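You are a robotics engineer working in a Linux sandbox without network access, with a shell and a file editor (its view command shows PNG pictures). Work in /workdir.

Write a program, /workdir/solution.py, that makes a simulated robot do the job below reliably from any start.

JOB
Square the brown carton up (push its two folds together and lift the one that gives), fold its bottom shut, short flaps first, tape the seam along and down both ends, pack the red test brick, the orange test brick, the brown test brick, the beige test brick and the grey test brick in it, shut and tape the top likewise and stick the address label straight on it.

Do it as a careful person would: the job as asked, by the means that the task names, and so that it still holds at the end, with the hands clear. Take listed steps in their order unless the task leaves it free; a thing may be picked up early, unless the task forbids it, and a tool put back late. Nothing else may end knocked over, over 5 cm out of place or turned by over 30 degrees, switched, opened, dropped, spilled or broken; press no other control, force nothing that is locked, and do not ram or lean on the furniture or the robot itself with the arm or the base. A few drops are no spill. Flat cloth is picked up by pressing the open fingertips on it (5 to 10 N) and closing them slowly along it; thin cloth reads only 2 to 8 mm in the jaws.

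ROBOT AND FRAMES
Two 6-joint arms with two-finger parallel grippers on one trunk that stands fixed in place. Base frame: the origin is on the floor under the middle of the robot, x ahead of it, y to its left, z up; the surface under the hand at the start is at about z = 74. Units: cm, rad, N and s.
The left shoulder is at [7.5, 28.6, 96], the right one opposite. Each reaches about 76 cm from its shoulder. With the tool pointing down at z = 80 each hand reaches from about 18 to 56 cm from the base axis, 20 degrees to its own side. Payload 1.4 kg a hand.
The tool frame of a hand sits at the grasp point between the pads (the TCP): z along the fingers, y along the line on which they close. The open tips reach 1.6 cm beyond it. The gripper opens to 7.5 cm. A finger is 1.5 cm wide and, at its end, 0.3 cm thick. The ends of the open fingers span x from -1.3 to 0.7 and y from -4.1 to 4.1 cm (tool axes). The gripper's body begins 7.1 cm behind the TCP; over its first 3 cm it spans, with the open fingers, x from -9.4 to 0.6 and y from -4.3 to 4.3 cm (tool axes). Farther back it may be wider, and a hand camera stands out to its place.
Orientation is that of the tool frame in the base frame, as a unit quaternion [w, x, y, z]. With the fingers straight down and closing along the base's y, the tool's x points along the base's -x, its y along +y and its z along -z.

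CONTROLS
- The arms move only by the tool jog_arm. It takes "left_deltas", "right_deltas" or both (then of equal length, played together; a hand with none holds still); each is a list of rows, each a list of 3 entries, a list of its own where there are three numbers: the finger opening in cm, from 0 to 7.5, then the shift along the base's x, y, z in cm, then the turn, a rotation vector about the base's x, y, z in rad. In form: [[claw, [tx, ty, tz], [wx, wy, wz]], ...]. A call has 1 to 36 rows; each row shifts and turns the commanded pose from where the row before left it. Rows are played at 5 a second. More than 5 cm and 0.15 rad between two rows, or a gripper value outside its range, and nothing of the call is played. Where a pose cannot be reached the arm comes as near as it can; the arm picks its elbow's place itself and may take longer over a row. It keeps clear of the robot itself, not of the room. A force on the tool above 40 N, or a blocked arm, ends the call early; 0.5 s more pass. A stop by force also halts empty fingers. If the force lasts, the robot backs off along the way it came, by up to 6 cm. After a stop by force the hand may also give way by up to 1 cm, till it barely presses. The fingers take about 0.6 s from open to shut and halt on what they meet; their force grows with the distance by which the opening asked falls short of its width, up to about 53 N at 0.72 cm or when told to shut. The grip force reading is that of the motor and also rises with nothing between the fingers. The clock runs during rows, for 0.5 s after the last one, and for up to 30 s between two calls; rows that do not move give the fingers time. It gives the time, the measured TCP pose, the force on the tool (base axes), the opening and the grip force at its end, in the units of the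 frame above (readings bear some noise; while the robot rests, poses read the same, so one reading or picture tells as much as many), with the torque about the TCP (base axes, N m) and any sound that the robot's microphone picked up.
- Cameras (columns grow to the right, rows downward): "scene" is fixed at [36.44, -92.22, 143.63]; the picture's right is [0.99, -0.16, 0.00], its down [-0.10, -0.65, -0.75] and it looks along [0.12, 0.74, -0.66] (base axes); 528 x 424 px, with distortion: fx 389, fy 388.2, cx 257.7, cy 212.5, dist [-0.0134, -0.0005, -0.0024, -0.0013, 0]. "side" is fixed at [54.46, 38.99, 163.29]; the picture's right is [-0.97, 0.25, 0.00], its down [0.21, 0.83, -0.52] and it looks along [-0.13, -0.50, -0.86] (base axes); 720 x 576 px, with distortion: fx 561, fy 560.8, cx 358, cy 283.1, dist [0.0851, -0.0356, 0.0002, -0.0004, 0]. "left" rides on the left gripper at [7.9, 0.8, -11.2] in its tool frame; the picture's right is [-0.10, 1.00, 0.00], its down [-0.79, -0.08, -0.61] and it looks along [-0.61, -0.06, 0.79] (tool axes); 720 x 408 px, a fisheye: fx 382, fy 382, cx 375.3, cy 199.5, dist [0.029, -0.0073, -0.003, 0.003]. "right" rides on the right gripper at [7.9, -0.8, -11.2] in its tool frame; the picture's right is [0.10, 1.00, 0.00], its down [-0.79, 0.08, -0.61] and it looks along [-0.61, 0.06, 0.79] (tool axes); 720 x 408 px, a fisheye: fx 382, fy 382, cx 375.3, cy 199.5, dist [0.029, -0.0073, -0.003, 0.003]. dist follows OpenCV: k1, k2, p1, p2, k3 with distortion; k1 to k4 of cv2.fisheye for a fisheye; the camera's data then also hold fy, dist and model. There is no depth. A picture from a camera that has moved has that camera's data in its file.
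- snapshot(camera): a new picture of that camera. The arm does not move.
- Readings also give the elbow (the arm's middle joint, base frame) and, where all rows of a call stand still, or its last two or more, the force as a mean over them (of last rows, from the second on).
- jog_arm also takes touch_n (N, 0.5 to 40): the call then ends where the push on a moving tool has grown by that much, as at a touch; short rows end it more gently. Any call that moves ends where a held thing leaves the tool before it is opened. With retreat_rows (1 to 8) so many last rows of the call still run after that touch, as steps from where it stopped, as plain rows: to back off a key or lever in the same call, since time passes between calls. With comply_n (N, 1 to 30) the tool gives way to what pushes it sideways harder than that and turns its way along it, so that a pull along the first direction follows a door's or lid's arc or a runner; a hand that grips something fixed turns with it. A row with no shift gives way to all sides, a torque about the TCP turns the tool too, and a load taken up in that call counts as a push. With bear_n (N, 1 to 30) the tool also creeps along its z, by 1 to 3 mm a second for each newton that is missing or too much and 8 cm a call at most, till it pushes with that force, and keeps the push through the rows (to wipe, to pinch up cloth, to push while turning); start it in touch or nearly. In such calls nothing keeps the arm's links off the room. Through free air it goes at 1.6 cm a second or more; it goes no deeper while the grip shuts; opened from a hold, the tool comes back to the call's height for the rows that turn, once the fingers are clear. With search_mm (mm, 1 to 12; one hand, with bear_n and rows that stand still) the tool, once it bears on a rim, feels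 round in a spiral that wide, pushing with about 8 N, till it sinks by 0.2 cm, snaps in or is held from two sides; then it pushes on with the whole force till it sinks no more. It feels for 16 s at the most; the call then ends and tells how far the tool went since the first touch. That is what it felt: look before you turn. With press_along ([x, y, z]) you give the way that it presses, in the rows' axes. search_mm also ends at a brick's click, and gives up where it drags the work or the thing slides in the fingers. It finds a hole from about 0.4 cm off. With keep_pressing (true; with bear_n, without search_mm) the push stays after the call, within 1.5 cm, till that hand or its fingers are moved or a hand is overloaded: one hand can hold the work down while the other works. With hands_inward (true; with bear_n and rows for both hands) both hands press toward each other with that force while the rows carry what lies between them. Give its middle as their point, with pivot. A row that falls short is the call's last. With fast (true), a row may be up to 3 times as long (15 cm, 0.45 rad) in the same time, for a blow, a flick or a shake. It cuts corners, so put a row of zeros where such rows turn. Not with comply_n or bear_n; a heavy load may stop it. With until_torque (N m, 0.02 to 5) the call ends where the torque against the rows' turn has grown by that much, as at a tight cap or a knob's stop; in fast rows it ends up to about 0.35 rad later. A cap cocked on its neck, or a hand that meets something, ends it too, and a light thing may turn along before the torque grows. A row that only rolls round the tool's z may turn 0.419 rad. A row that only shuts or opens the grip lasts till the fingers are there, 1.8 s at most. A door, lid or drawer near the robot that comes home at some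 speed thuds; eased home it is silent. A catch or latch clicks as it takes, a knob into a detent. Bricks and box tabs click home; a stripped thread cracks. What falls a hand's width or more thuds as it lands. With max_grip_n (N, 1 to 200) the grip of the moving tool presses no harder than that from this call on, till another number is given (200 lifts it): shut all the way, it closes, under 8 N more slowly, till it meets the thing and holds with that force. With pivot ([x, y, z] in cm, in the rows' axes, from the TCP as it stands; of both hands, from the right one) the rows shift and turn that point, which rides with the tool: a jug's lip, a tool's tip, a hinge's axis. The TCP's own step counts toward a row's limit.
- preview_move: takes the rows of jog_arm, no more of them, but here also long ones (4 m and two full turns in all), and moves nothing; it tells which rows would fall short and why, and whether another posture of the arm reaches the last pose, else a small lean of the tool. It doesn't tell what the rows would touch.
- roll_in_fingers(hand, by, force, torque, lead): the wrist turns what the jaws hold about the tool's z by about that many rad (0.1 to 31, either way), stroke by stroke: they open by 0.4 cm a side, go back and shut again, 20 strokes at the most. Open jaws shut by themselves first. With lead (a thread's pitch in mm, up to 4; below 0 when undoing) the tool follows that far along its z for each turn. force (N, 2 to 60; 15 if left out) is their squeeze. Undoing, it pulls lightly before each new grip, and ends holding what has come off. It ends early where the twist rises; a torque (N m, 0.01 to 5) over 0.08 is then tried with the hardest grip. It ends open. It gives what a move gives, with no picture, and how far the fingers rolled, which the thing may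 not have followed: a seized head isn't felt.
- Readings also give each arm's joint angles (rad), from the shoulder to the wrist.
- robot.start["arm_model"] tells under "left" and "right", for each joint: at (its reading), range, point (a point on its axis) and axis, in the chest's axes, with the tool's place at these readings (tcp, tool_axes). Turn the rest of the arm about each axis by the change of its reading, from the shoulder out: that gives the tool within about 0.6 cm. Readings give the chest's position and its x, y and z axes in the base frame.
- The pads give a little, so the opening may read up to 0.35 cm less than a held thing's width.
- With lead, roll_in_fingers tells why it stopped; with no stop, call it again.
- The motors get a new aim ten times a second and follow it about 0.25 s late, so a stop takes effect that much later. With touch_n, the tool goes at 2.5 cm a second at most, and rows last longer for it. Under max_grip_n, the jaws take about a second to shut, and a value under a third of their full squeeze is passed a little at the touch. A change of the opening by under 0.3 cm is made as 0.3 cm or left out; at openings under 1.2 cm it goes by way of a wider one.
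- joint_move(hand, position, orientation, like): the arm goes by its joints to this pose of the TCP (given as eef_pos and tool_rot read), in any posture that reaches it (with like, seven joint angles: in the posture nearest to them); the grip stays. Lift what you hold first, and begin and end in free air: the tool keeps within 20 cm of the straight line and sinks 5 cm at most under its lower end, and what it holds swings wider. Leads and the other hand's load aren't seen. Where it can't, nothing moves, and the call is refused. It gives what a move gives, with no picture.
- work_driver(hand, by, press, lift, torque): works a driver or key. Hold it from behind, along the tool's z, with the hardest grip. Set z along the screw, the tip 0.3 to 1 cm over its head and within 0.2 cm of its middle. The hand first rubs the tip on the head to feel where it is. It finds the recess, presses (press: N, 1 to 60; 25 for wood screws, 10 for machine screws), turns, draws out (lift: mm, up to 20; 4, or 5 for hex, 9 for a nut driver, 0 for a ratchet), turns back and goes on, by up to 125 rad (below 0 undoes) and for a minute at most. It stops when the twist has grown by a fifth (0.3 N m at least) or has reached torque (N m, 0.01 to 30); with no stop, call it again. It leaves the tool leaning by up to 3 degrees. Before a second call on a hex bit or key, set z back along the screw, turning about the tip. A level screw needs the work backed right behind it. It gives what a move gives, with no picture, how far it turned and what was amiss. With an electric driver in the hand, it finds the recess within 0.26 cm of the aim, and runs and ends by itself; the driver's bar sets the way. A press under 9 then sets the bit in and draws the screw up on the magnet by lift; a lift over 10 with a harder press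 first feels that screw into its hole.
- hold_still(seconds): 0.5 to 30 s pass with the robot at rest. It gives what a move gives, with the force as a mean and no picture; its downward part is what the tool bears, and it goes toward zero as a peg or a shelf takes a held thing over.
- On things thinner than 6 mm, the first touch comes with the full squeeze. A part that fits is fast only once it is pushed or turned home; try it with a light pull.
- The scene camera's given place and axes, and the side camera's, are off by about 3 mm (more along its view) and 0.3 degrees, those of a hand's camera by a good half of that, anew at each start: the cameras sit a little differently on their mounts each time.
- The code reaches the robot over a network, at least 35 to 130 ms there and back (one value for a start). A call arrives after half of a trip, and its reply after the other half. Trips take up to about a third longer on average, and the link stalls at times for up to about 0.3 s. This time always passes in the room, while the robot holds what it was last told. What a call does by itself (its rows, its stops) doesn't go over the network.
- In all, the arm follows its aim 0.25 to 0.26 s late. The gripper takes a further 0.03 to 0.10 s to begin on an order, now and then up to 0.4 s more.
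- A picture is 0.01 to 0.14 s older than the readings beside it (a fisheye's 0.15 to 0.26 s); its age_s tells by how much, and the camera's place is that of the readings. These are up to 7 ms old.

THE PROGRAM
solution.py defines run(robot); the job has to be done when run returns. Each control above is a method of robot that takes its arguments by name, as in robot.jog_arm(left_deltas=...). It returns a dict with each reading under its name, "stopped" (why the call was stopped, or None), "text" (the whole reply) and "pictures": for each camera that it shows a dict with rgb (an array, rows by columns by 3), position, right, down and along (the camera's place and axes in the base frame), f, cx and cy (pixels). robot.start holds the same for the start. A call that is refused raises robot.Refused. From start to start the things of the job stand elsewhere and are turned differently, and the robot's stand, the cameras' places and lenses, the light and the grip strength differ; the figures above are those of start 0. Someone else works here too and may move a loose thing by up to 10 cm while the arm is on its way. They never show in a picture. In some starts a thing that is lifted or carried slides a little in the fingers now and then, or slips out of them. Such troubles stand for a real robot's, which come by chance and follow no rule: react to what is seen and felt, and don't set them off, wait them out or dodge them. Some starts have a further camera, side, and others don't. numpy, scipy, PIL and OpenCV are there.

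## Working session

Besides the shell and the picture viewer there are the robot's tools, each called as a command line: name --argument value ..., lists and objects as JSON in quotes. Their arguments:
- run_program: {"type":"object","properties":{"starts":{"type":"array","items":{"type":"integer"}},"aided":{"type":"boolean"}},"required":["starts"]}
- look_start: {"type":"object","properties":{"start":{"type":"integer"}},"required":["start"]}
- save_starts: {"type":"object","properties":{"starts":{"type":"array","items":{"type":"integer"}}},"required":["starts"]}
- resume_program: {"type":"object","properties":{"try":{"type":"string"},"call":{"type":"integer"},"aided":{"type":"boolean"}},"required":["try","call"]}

Start 0 reads:
time: 0.0
left_eef_pos: [26.87, 6.7, 99.89]
left_tool_rot: [0.009, 0.0, 1.0, 0.001]
left_wrist_force: [-0.8, 1.3, -0.1]
left_moment: [0.02, 0.02, -0.02]
left_grip_width: 7.49
left_grip_force: 0.1
left_joint angles: [0.752, 0.269, 0.0, 1.442, 1.421, 1.583, 0.75]
left_elbow: [12.6, 23.83, 121.49]
right_eef_pos: [28.88, -16.75, 102.58]
right_tool_rot: [0.002, -0.001, 1.0, 0.007]
right_wrist_force: [0.0, -1.1, -1.0]
right_moment: [0.03, -0.02, -0.03]
right_grip_width: 7.49
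right_grip_force: 0.0
right_joint angles: [0.447, 0.124, 0.0, 1.51, 1.497, 1.56, 0.445]
right_elbow: [10.81, -27.69, 122.2]
chest position: [-0.01, 0.0, 95.99]
chest axes: [[1.0, 0.0, 0.0], [0.0, 1.0, 0.0], [0.0, 0.0, 1.0]]
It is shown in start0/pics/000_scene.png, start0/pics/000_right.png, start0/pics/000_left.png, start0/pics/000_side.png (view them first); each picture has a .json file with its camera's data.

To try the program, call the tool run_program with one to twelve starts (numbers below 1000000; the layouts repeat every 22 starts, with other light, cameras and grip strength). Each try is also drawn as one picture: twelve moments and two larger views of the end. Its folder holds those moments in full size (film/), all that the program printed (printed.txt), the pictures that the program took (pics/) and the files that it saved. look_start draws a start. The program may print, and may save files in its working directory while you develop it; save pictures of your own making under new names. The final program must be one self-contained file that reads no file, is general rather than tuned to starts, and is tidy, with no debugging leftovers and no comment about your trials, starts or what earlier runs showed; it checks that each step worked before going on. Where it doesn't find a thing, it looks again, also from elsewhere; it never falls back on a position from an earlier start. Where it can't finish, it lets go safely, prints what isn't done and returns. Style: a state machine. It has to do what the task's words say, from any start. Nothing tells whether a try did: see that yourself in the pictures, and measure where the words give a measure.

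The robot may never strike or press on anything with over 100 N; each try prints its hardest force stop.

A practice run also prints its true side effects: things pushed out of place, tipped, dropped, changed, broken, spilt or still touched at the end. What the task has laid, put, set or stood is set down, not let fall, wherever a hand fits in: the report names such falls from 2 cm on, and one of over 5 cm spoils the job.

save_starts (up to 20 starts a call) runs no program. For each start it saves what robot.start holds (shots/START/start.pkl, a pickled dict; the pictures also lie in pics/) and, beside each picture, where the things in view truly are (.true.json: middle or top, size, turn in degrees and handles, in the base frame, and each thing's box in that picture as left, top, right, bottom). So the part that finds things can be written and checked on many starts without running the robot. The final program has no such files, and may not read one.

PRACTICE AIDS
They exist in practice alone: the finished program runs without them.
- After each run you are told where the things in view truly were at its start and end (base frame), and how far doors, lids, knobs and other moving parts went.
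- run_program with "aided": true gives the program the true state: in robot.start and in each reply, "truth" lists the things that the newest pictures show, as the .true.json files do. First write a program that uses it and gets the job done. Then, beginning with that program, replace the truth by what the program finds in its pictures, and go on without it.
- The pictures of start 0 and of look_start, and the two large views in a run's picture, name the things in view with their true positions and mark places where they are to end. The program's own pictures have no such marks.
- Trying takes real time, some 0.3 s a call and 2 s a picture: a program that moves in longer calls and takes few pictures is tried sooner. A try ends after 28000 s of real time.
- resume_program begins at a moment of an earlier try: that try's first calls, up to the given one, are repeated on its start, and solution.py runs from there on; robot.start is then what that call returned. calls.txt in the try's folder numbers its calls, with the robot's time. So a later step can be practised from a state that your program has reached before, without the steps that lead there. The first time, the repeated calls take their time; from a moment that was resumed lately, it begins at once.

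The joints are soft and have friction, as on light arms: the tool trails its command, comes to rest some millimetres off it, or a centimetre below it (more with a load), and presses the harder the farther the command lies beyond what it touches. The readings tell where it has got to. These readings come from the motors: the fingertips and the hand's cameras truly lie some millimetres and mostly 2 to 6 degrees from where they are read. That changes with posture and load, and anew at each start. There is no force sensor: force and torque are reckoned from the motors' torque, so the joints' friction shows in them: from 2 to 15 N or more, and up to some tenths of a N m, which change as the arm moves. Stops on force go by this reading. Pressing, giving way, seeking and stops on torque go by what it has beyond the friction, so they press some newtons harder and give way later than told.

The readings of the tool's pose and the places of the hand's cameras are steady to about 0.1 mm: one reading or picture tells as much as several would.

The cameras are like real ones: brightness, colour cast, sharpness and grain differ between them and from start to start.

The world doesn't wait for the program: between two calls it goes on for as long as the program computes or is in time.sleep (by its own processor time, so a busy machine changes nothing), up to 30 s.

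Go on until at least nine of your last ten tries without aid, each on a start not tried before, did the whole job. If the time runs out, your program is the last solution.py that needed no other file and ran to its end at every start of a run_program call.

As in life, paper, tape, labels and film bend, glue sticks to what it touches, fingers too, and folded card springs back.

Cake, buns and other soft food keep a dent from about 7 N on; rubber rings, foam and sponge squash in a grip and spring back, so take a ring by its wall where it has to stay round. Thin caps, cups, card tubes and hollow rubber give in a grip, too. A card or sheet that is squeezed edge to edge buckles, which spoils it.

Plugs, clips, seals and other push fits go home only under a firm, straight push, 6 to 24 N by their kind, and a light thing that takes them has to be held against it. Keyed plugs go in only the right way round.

```bash
cd /workdir; ls -laR . | head -100; nproc; free -g; python3 -c "import numpy, scipy, cv2, PIL; print(numpy.__version__, scipy.__version__, cv2.__version__, PIL.__version__)"; python3 --version
```

```text
.:
total 16
drwxr-xr-x  4 agent agent 4096 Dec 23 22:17 .
drwxr-xr-x 22 root  root  4096 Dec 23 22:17 ..
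drwxr-xr-x  2 agent agent 4096 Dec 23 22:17 pics
drwxr-xr-x  3 agent agent 4096 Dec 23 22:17 start0

./pics:
total 8
drwxr-xr-x 2 agent agent 4096 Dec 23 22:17 .
drwxr-xr-x 4 agent agent 4096 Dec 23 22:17 ..

./start0:
total 12
drwxr-xr-x 3 agent agent 4096 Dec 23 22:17 .
drwxr-xr-x 4 agent agent 4096 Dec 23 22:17 ..
drwxr-xr-x 2 agent agent 4096 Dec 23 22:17 pics

./start0/pics:
total 1656
drwxr-xr-x 2 agent agent   4096 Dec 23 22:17 .
drwxr-xr-x 3 agent agent   4096 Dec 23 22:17 ..
-rw-r--r-- 1 agent agent    270 Jan  1  1970 000_left.json
-rw-r--r-- 1 agent agent 366219 Jan  1  1970 000_left.png
-rw-r--r-- 1 agent agent    270 Jan  1  1970 000_right.json
-rw-r--r-- 1 agent agent 447168 Jan  1  1970 000_right.png
-rw-r--r-- 1 agent agent    277 Jan  1  1970 000_scene.json
-rw-r--r-- 1 agent agent 319040 Jan  1  1970 000_scene.png
-rw-r--r-- 1 agent agent    275 Jan  1  1970 000_side.json
-rw-r--r-- 1 agent agent 530624 Jan  1  1970 000_side.png
2
               total        used        free      shared  buff/cache   available
Mem:               3           0           3           0           0           3
Swap:              0           0           0
2.3.5 1.16.1 4.12.0 12.3.0
Python 3.13.15
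```

View /workdir/start0/pics/000_scene.png

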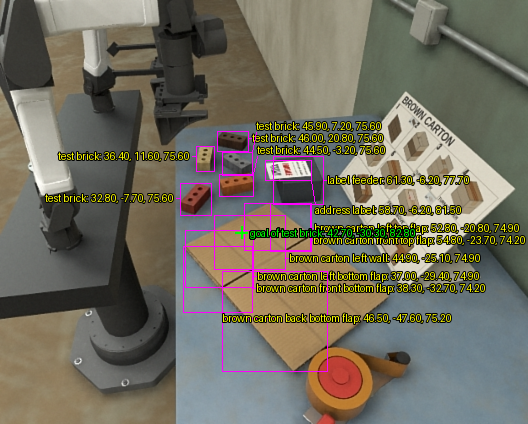

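View /workdir/start0/pics/000_side.png

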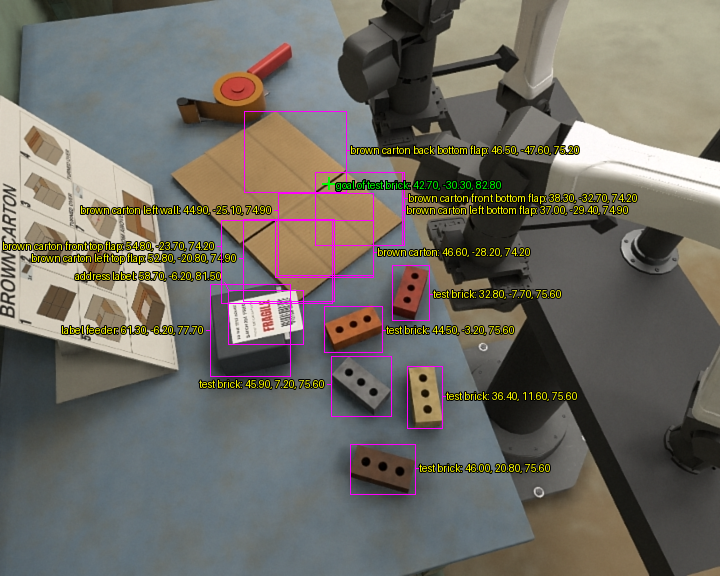

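View /workdir/start0/pics/000_left.png

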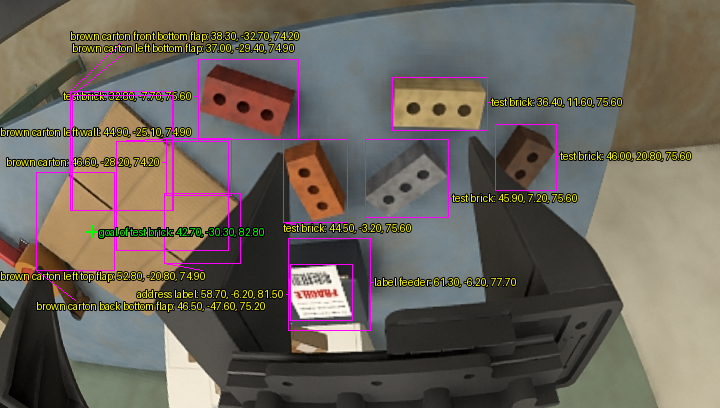

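View /workdir/start0/pics/000_right.png

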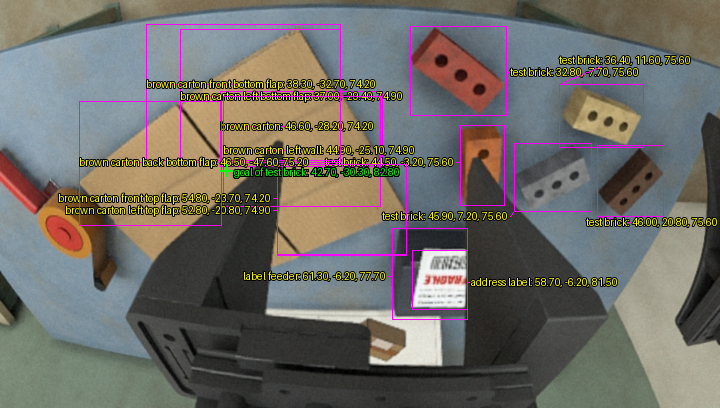

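save_starts --starts '[0,1,2,3,4,5,6,7,8,9,10,11,12,13,14,15,16,17,18,19]'

```text
shots/0: start.pkl, pics/000_scene.true.json, pics/000_right.true.json, pics/000_left.true.json, pics/000_side.true.json
shots/1: start.pkl, pics/000_scene.true.json, pics/000_right.true.json, pics/000_left.true.json, pics/000_side.true.json
shots/2: start.pkl, pics/000_scene.true.json, pics/000_right.true.json, pics/000_left.true.json, pics/000_side.true.json
shots/3: start.pkl, pics/000_scene.true.json, pics/000_right.true.json, pics/000_left.true.json, pics/000_side.true.json
shots/4: start.pkl, pics/000_scene.true.json, pics/000_right.true.json, pics/000_left.true.json, pics/000_side.true.json
shots/5: start.pkl, pics/000_scene.true.json, pics/000_right.true.json, pics/000_left.true.json, pics/000_side.true.json
shots/6: start.pkl, pics/000_scene.true.json, pics/000_right.true.json, pics/000_left.true.json, pics/000_side.true.json
shots/7: start.pkl, pics/000_scene.true.json, pics/000_right.true.json, pics/000_left.true.json, pics/000_side.true.json
shots/8: start.pkl, pics/000_scene.true.json, pics/000_right.true.json, pics/000_left.true.json, pics/000_side.true.json
shots/9: start.pkl, pics/000_scene.true.json, pics/000_right.true.json, pics/000_left.true.json, pics/000_side.true.json
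shots/10: start.pkl, pics/000_scene.true.json, pics/000_right.true.json, pics/000_left.true.json, pics/000_side.true.json
shots/11: start.pkl, pics/000_scene.true.json, pics/000_right.true.json, pics/000_left.true.json, pics/000_side.true.json
shots/12: start.pkl, pics/000_scene.true.json, pics/000_right.true.json, pics/000_left.true.json, pics/000_side.true.json
shots/13: start.pkl, pics/000_scene.true.json, pics/000_right.true.json, pics/000_left.true.json, pics/000_side.true.json
shots/14: start.pkl, pics/000_scene.true.json, pics/000_right.true.json, pics/000_left.true.json, pics/000_side.true.json
shots/15: start.pkl, pics/000_scene.true.json, pics/000_right.true.json, pics/000_left.true.json, pics/000_side.true.json
shots/16: start.pkl, pics/000_scene.true.json, pics/000_right.true.json, pics/000_left.true.json, pics/000_side.true.json
shots/17: start.pkl, pics/000_scene.true.json, pics/000_right.true.json, pics/000_left.true.json, pics/000_side.true.json
shots/18: start.pkl, pics/000_scene.true.json, pics/000_right.true.json, pics/000_left.true.json, pics/000_side.true.json
shots/19: start.pkl, pics/000_scene.true.json, pics/000_right.true.json, pics/000_left.true.json, pics/000_side.true.json
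```

```bash
cd /workdir; cat start0/pics/*.json; ls -R shots | head -50
```

```text
{"position": [18.68, 7.46, 110.93], "right": [0.0989, 0.9951, 0.0022], "down": [0.7762, -0.0785, 0.6255], "along": [0.6227, -0.0601, -0.7802], "f": 382.0, "cx": 375.3, "cy": 199.5, "fy": 382.0, "dist": [0.029, -0.0073, -0.003, 0.003], "model": "fisheye", "age_s": 0.198}{"position": [21.02, -17.72, 113.82], "right": [-0.0978, 0.9952, 0.012], "down": [0.7844, 0.0697, 0.6164], "along": [0.6125, 0.0697, -0.7874], "f": 382.0, "cx": 375.3, "cy": 199.5, "fy": 382.0, "dist": [0.029, -0.0073, -0.003, 0.003], "model": "fisheye", "age_s": 0.157}{"position": [36.44, -92.22, 143.63], "right": [0.9877, -0.1564, 0.0], "down": [-0.1036, -0.6544, -0.749], "along": [0.1172, 0.7398, -0.6626], "f": 389.0, "cx": 257.7, "cy": 212.5, "fy": 388.2, "dist": [-0.0134, -0.0005, -0.0024, -0.0013, 0], "model": "radial", "age_s": 0.098}{"position": [54.46, 38.99, 163.29], "right": [-0.9694, 0.2455, 0.0], "down": [0.2104, 0.8308, -0.5152], "along": [-0.1265, -0.4994, -0.8571], "f": 561.0, "cx": 358.0, "cy": 283.1, "fy": 560.8, "dist": [0.0851, -0.0356, 0.0002, -0.0004, 0], "model": "radial", "age_s": 0.104}shots:
0
1
10
11
12
13
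14
15
16
17
18
19
2
3
4
5
6
7
8
9

shots/0:
pics
start.pkl

shots/0/pics:
000_left.json
000_left.png
000_left.true.json
000_right.json
000_right.png
000_right.true.json
000_scene.json
000_scene.png
000_scene.true.json
000_side.json
000_side.png
000_side.true.json

shots/1:
pics
start.pkl

shots/1/pics:
000_left.json
000_left.png
000_left.true.json
000_right.json
000_right.png
```

save_starts --starts '[20,21,22,23,24,25]'

```text
shots/20: start.pkl, pics/000_scene.true.json, pics/000_right.true.json, pics/000_left.true.json, pics/000_side.true.json
shots/21: start.pkl, pics/000_scene.true.json, pics/000_right.true.json, pics/000_left.true.json, pics/000_side.true.json
shots/22: start.pkl, pics/000_scene.true.json, pics/000_right.true.json, pics/000_left.true.json, pics/000_side.true.json
shots/23: start.pkl, pics/000_scene.true.json, pics/000_right.true.json, pics/000_left.true.json, pics/000_side.true.json
shots/24: start.pkl, pics/000_scene.true.json, pics/000_right.true.json, pics/000_left.true.json, pics/000_side.true.json
shots/25: start.pkl, pics/000_scene.true.json, pics/000_right.true.json, pics/000_left.true.json, pics/000_side.true.json
```

```bash
cd /workdir; python3 - <<'E'
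import pickle, json, pprint
s=pickle.load(open('shots/0/start.pkl','rb'))
for k,v in s.items():
    if k=='pictures':
        for c,p in v.items():
            print(c,{kk:(vv if kk!='rgb' else vv.shape) for kk,vv in p.items()})
    else:
        print(k, '=', pprint.pformat(v,width=200))
for c in ['scene','side']:
    print(open(f'shots/0/pics/000_{c}.true.json').read())
E
```

```text
stopped = None
text = ('time: 0.0\n'
 'left_eef_pos: [26.87, 6.7, 99.89]\n'
 'left_tool_rot: [0.009, 0.0, 1.0, 0.001]\n'
 'left_wrist_force: [-0.8, 1.3, -0.1]\n'
 'left_moment: [0.02, 0.02, -0.02]\n'
 'left_grip_width: 7.49\n'
 'left_grip_force: 0.1\n'
 'left_joint angles: [0.752, 0.269, 0.0, 1.442, 1.421, 1.583, 0.75]\n'
 'left_elbow: [12.6, 23.83, 121.49]\n'
 'right_eef_pos: [28.88, -16.75, 102.58]\n'
 'right_tool_rot: [0.002, -0.001, 1.0, 0.007]\n'
 'right_wrist_force: [0.0, -1.1, -1.0]\n'
 'right_moment: [0.03, -0.02, -0.03]\n'
 'right_grip_width: 7.49\n'
 'right_grip_force: 0.0\n'
 'right_joint angles: [0.447, 0.124, 0.0, 1.51, 1.497, 1.56, 0.445]\n'
 'right_elbow: [10.81, -27.69, 122.2]\n'
 'chest position: [-0.01, 0.0, 95.99]\n'
 'chest axes: [[1.0, 0.0, 0.0], [0.0, 1.0, 0.0], [0.0, 0.0, 1.0]]')
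time = 0.0
left_eef_pos = [26.87, 6.7, 99.89]
left_tool_rot = [0.009, 0.0, 1.0, 0.001]
left_wrist_force = [-0.8, 1.3, -0.1]
left_moment = [0.02, 0.02, -0.02]
left_grip_width = 7.49
left_grip_force = 0.1
left_joint angles = [0.752, 0.269, 0.0, 1.442, 1.421, 1.583, 0.75]
left_elbow = [12.6, 23.83, 121.49]
right_eef_pos = [28.88, -16.75, 102.58]
right_tool_rot = [0.002, -0.001, 1.0, 0.007]
right_wrist_force = [0.0, -1.1, -1.0]
right_moment = [0.03, -0.02, -0.03]
right_grip_width = 7.49
right_grip_force = 0.0
right_joint angles = [0.447, 0.124, 0.0, 1.51, 1.497, 1.56, 0.445]
right_elbow = [10.81, -27.69, 122.2]
chest position = [-0.01, 0.0, 95.99]
chest axes = [[1.0, 0.0, 0.0], [0.0, 1.0, 0.0], [0.0, 0.0, 1.0]]
scene {'position': array([ 36.44, -92.22, 143.63]), 'right': array([ 0.9877, -0.1564,  0.    ]), 'down': array([-0.1036, -0.6544, -0.749 ]), 'along': array([ 0.1172,  0.7398, -0.6626]), 'f': 389.0, 'cx': 257.7, 'cy': 212.5, 'fy': 388.2, 'dist': array([-0.0134, -0.0005, -0.0024, -0.0013,  0.    ]), 'model': 'radial', 'age_s': 0.098, 'rgb': (424, 528, 3)}
right {'position': array([ 21.02, -17.72, 113.82]), 'right': array([-0.0978,  0.9952,  0.012 ]), 'down': array([0.7844, 0.0697, 0.6164]), 'along': array([ 0.6125,  0.0697, -0.7874]), 'f': 382.0, 'cx': 375.3, 'cy': 199.5, 'fy': 382.0, 'dist': array([ 0.029 , -0.0073, -0.003 ,  0.003 ]), 'model': 'fisheye', 'age_s': 0.157, 'rgb': (408, 720, 3)}
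left {'position': array([ 18.68,   7.46, 110.93]), 'right': array([0.0989, 0.9951, 0.0022]), 'down': array([ 0.7762, -0.0785,  0.6255]), 'along': array([ 0.6227, -0.0601, -0.7802]), 'f': 382.0, 'cx': 375.3, 'cy': 199.5, 'fy': 382.0, 'dist': array([ 0.029 , -0.0073, -0.003 ,  0.003 ]), 'model': 'fisheye', 'age_s': 0.198, 'rgb': (408, 720, 3)}
side {'position': array([ 54.46,  38.99, 163.29]), 'right': array([-0.9694,  0.2455,  0.    ]), 'down': array([ 0.2104,  0.8308, -0.5152]), 'along': array([-0.1265, -0.4994, -0.8571]), 'f': 561.0, 'cx': 358.0, 'cy': 283.1, 'fy': 560.8, 'dist': array([ 0.0851, -0.0356,  0.0002, -0.0004,  0.    ]), 'model': 'radial', 'age_s': 0.104, 'rgb': (576, 720, 3)}
arm_model = {'left': {'at': [0.75171, 0.26861, 0.0, 1.44164, 1.42052, 1.58389, 0.75119],
          'axis': [[0.0, 0.0, -1.0], [0.6829, 0.7305, 0.0], [0.0, 0.0, 0.0], [0.6829, 0.7305, 0.0], [0.6829, 0.7305, 0.0], [0.7305, -0.6829, 0.0108], [-0.0168, -0.0022, 0.9999]],
          'point': [[6.0, 30.0, -4.09], [7.46, 28.63, 0.0], [7.46, 28.63, 0.0], [12.58, 23.85, 25.45], [30.91, 6.71, 27.99], [33.86, 3.96, 20.63], [31.03, 6.66, 17.06]],
          'range': [[-2.58309, 3.01942], [-1.53589, 2.05949], [0.0, 0.0], [0.03491, 3.05433], [-1.53589, 1.53589], [0.03491, 3.10669], [-2.05949, 2.05949]],
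          'slides': [False, False, False, False, False, False, False],
          'tcp': [26.85, 6.69, 3.89],
          'tool_axes': [[-0.9999, 0.0005, -0.0168], [0.0004, 1.0, 0.0022], [0.0168, 0.0022, -0.9999]]},
 'right': {'at': [0.44611, 0.12409, 0.0, 1.50988, 1.49819, 1.55963, 0.44454],
           'axis': [[0.0, 0.0, 1.0], [-0.4315, 0.9021, 0.0], [0.0, 0.0, 0.0], [-0.4315, 0.9021, 0.0], [-0.4315, 0.9021, 0.0], [-0.9021, -0.4314, -0.0095], [0.0037, 0.0142, -0.9999]],
           'point': [[6.0, -30.0, -4.09], [7.8, -29.13, 0.0], [7.8, -29.13, 0.0], [10.75, -27.73, 26.2], [33.15, -17.01, 30.64], [36.78, -15.28, 23.28], [33.23, -16.93, 19.71]],
           'range': [[-2.58309, 3.01942], [-1.53589, 2.05949], [0.0, 0.0], [0.03491, 3.05433], [-1.53589, 1.53589], [0.03491, 3.10669], [-2.05949, 2.05949]],
           'slides': [False, False, False, False, False, False, False],
           'tcp': [28.88, -16.75, 6.6],
           'tool_axes': [[-1.0, -0.0016, -0.0037], [-0.0016, 0.9999, 0.0142], [0.0037, 0.0142, -0.9999]]}}
{"time_s": 0.0, "things": [{"name": "brown carton", "centre": [46.6, -28.2, 74.2], "size": [24.0, 10.1, 0.4], "yaw": -61.0, "tilt": 0, "foot_top_z": [74.0, 74.3]}, {"name": "test brick", "centre": [32.8, -7.7, 75.6], "size": [9.0, 4.2, 3.2], "yaw": -122.0, "tilt": 0, "foot_top_z": [74.0, 77.2], "box": [180, 183, 211, 215]}, {"name": "brown carton inside", "top": [42.7, -30.3, 82.8], "size": [22.8, 15.8], "yaw": -61.0}, {"name": "test brick", "centre": [44.5, -3.2, 75.6], "size": [9.0, 4.2, 3.2], "yaw": -171.0, "tilt": 0, "foot_top_z": [74.0, 77.2], "box": [219, 174, 253, 196]}, {"name": "test brick", "centre": [46.0, 20.8, 75.6], "size": [9.0, 4.2, 3.2], "yaw": 151.0, "tilt": 0, "foot_top_z": [74.0, 77.2], "box": [217, 131, 248, 151]}, {"name": "test brick", "centre":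 [36.4, 11.6, 75.6], "size": [9.0, 4.2, 3.2], "yaw": -100.0, "tilt": 0, "foot_top_z": [74.0, 77.2], "box": [196, 146, 214, 171]}, {"name": "test brick", "centre": [45.9, 7.2, 75.6], "size": [9.0, 4.2, 3.2], "yaw": -55.0, "tilt": 0, "foot_top_z": [74.0, 77.2], "box": [222, 152, 252, 175]}, {"name": "address label", "centre": [58.7, -6.2, 81.5], "size": [7.6, 11.4, 0.0], "yaw": -91.0, "tilt": 0, "foot_top_z": [81.4, 81.6], "box": [265, 160, 311, 180]}, {"name": "brown carton left bottom flap", "centre": [37.0, -29.4, 74.9], "handles": [[35.3, -33.5, 75.0]], "moves": "turns", "axis": [0.48, -0.88, 0.03], "pivot": [40.8, -27.4, 74.9], "now": 0.0, "shut_open": [90.0, 0.0], "box": [185, 230, 253, 287]}, {"name": "brown carton left wall", "centre": [44.9, -25.1, 74.9], "moves": "turns", "axis": [-0.88, -0.48, 0.0], "pivot": [49.0, -32.6, 75.0], "now": 2.0, "shut_open": [90.0, 0.0], "box": [214, 215, 285, 269]}, {"name": "brown carton front bottom flap", "centre": [38.3, -32.7, 74.2], "handles": [[33.4, -30.9, 74.2]], "moves": "turns", "axis": [-0.48, 0.88, 0.0], "pivot": [42.1, -30.6, 74.2], "now": 0.0, "shut_open": [90.0, 0.0], "box": [183, 246, 252, 312]}, {"name": "brown carton left top flap", "centre": [52.8, -20.8, 74.9], "handles": [[55.9, -19.2, 74.9]], "moves": "turns", "axis": [-0.48, 0.88, -0.03], "pivot": [49.0, -22.9, 74.9], "now": 0.0, "shut_open": [90.0, 0.0], "box": [244, 203, 310, 250]}, {"name": "brown carton front top flap", "centre": [54.8, -23.7, 74.2], "handles": [[57.9, -22.1, 74.2]], "moves": "turns", "axis": [0.48, -0.88, 0.0], "pivot": [51.0, -25.8, 74.2], "now": 0.0, "shut_open": [90.0, 0.0], "box": [270, 203, 311, 251]}, {"name": "label feeder", "centre": [61.3, -6.2, 77.7], "size": [12.0, 11.8, 7.5], "yaw": -91.0, "tilt": 0, "foot_top_z": [74.0, 81.5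], "box": [273, 156, 323, 204]}, {"name": "brown carton back bottom flap", "centre": [46.5, -47.6, 75.2], "handles": [[45.3, -52.7, 75.2]], "moves": "turns", "axis": [0.48, -0.88, 0.0], "pivot": [50.3, -45.6, 75.2], "now": 0.0, "shut_open": [90.0, 0.0], "box": [222, 271, 327, 371]}]}
{"time_s": 0.0, "things": [{"name": "brown carton", "centre": [46.6, -28.2, 74.2], "size": [24.0, 10.1, 0.4], "yaw": -61.0, "tilt": 0, "foot_top_z": [74.0, 74.3], "box": [275, 220, 373, 277]}, {"name": "test brick", "centre": [32.8, -7.7, 75.6], "size": [9.0, 4.2, 3.2], "yaw": -122.0, "tilt": 0, "foot_top_z": [74.0, 77.2], "box": [392, 265, 429, 320]}, {"name": "brown carton inside", "top": [42.7, -30.3, 82.8], "size": [22.8, 15.8], "yaw": -61.0}, {"name": "test brick", "centre": [44.5, -3.2, 75.6], "size": [9.0, 4.2, 3.2], "yaw": -171.0, "tilt": 0, "foot_top_z": [74.0, 77.2], "box": [324, 306, 382, 352]}, {"name": "test brick", "centre": [46.0, 20.8, 75.6], "size": [9.0, 4.2, 3.2], "yaw": 151.0, "tilt": 0, "foot_top_z": [74.0, 77.2], "box": [350, 444, 415, 494]}, {"name": "test brick", "centre": [36.4, 11.6, 75.6], "size": [9.0, 4.2, 3.2], "yaw": -100.0, "tilt": 0, "foot_top_z": [74.0, 77.2], "box": [407, 366, 442, 428]}, {"name": "test brick", "centre": [45.9, 7.2, 75.6], "size": [9.0, 4.2, 3.2], "yaw": -55.0, "tilt": 0, "foot_top_z": [74.0, 77.2], "box": [331, 356, 391, 416]}, {"name": "address label", "centre": [58.7, -6.2, 81.5], "size": [7.6, 11.4, 0.0], "yaw": -91.0, "tilt": 0, "foot_top_z": [81.4, 81.6], "box": [228, 290, 303, 344]}, {"name": "brown carton left bottom flap", "centre": [37.0, -29.4, 74.9], "handles": [[35.3, -33.5, 75.0]], "moves": "turns", "axis": [0.48, -0.88, 0.03], "pivot": [40.8, -27.4, 74.9], "now": 0.0, "shut_open": [90.0, 0.0], "box": [315, 172, 402, 245]}, {"name":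 "brown carton left wall", "centre": [44.9, -25.1, 74.9], "moves": "turns", "axis": [-0.88, -0.48, 0.0], "pivot": [49.0, -32.6, 75.0], "now": 2.0, "shut_open": [90.0, 0.0], "box": [278, 193, 373, 275]}, {"name": "brown carton front bottom flap", "centre": [38.3, -32.7, 74.2], "handles": [[33.4, -30.9, 74.2]], "moves": "turns", "axis": [-0.48, 0.88, 0.0], "pivot": [42.1, -30.6, 74.2], "now": 0.0, "shut_open": [90.0, 0.0], "box": [315, 172, 404, 245]}, {"name": "brown carton left top flap", "centre": [52.8, -20.8, 74.9], "handles": [[55.9, -19.2, 74.9]], "moves": "turns", "axis": [-0.48, 0.88, -0.03], "pivot": [49.0, -22.9, 74.9], "now": 0.0, "shut_open": [90.0, 0.0], "box": [243, 219, 334, 301]}, {"name": "brown carton front top flap", "centre": [54.8, -23.7, 74.2], "handles": [[57.9, -22.1, 74.2]], "moves": "turns", "axis": [0.48, -0.88, 0.0], "pivot": [51.0, -25.8, 74.2], "now": 0.0, "shut_open": [90.0, 0.0], "box": [221, 220, 332, 303]}, {"name": "label feeder", "centre": [61.3, -6.2, 77.7], "size": [12.0, 11.8, 7.5], "yaw": -91.0, "tilt": 0, "foot_top_z": [74.0, 81.5], "box": [210, 284, 290, 376]}, {"name": "brown carton back bottom flap", "centre": [46.5, -47.6, 75.2], "handles": [[45.3, -52.7, 75.2]], "moves": "turns", "axis": [0.48, -0.88, 0.0], "pivot": [50.3, -45.6, 75.2], "now": 0.0, "shut_open": [90.0, 0.0], "box": [244, 111, 346, 192]}]}
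```

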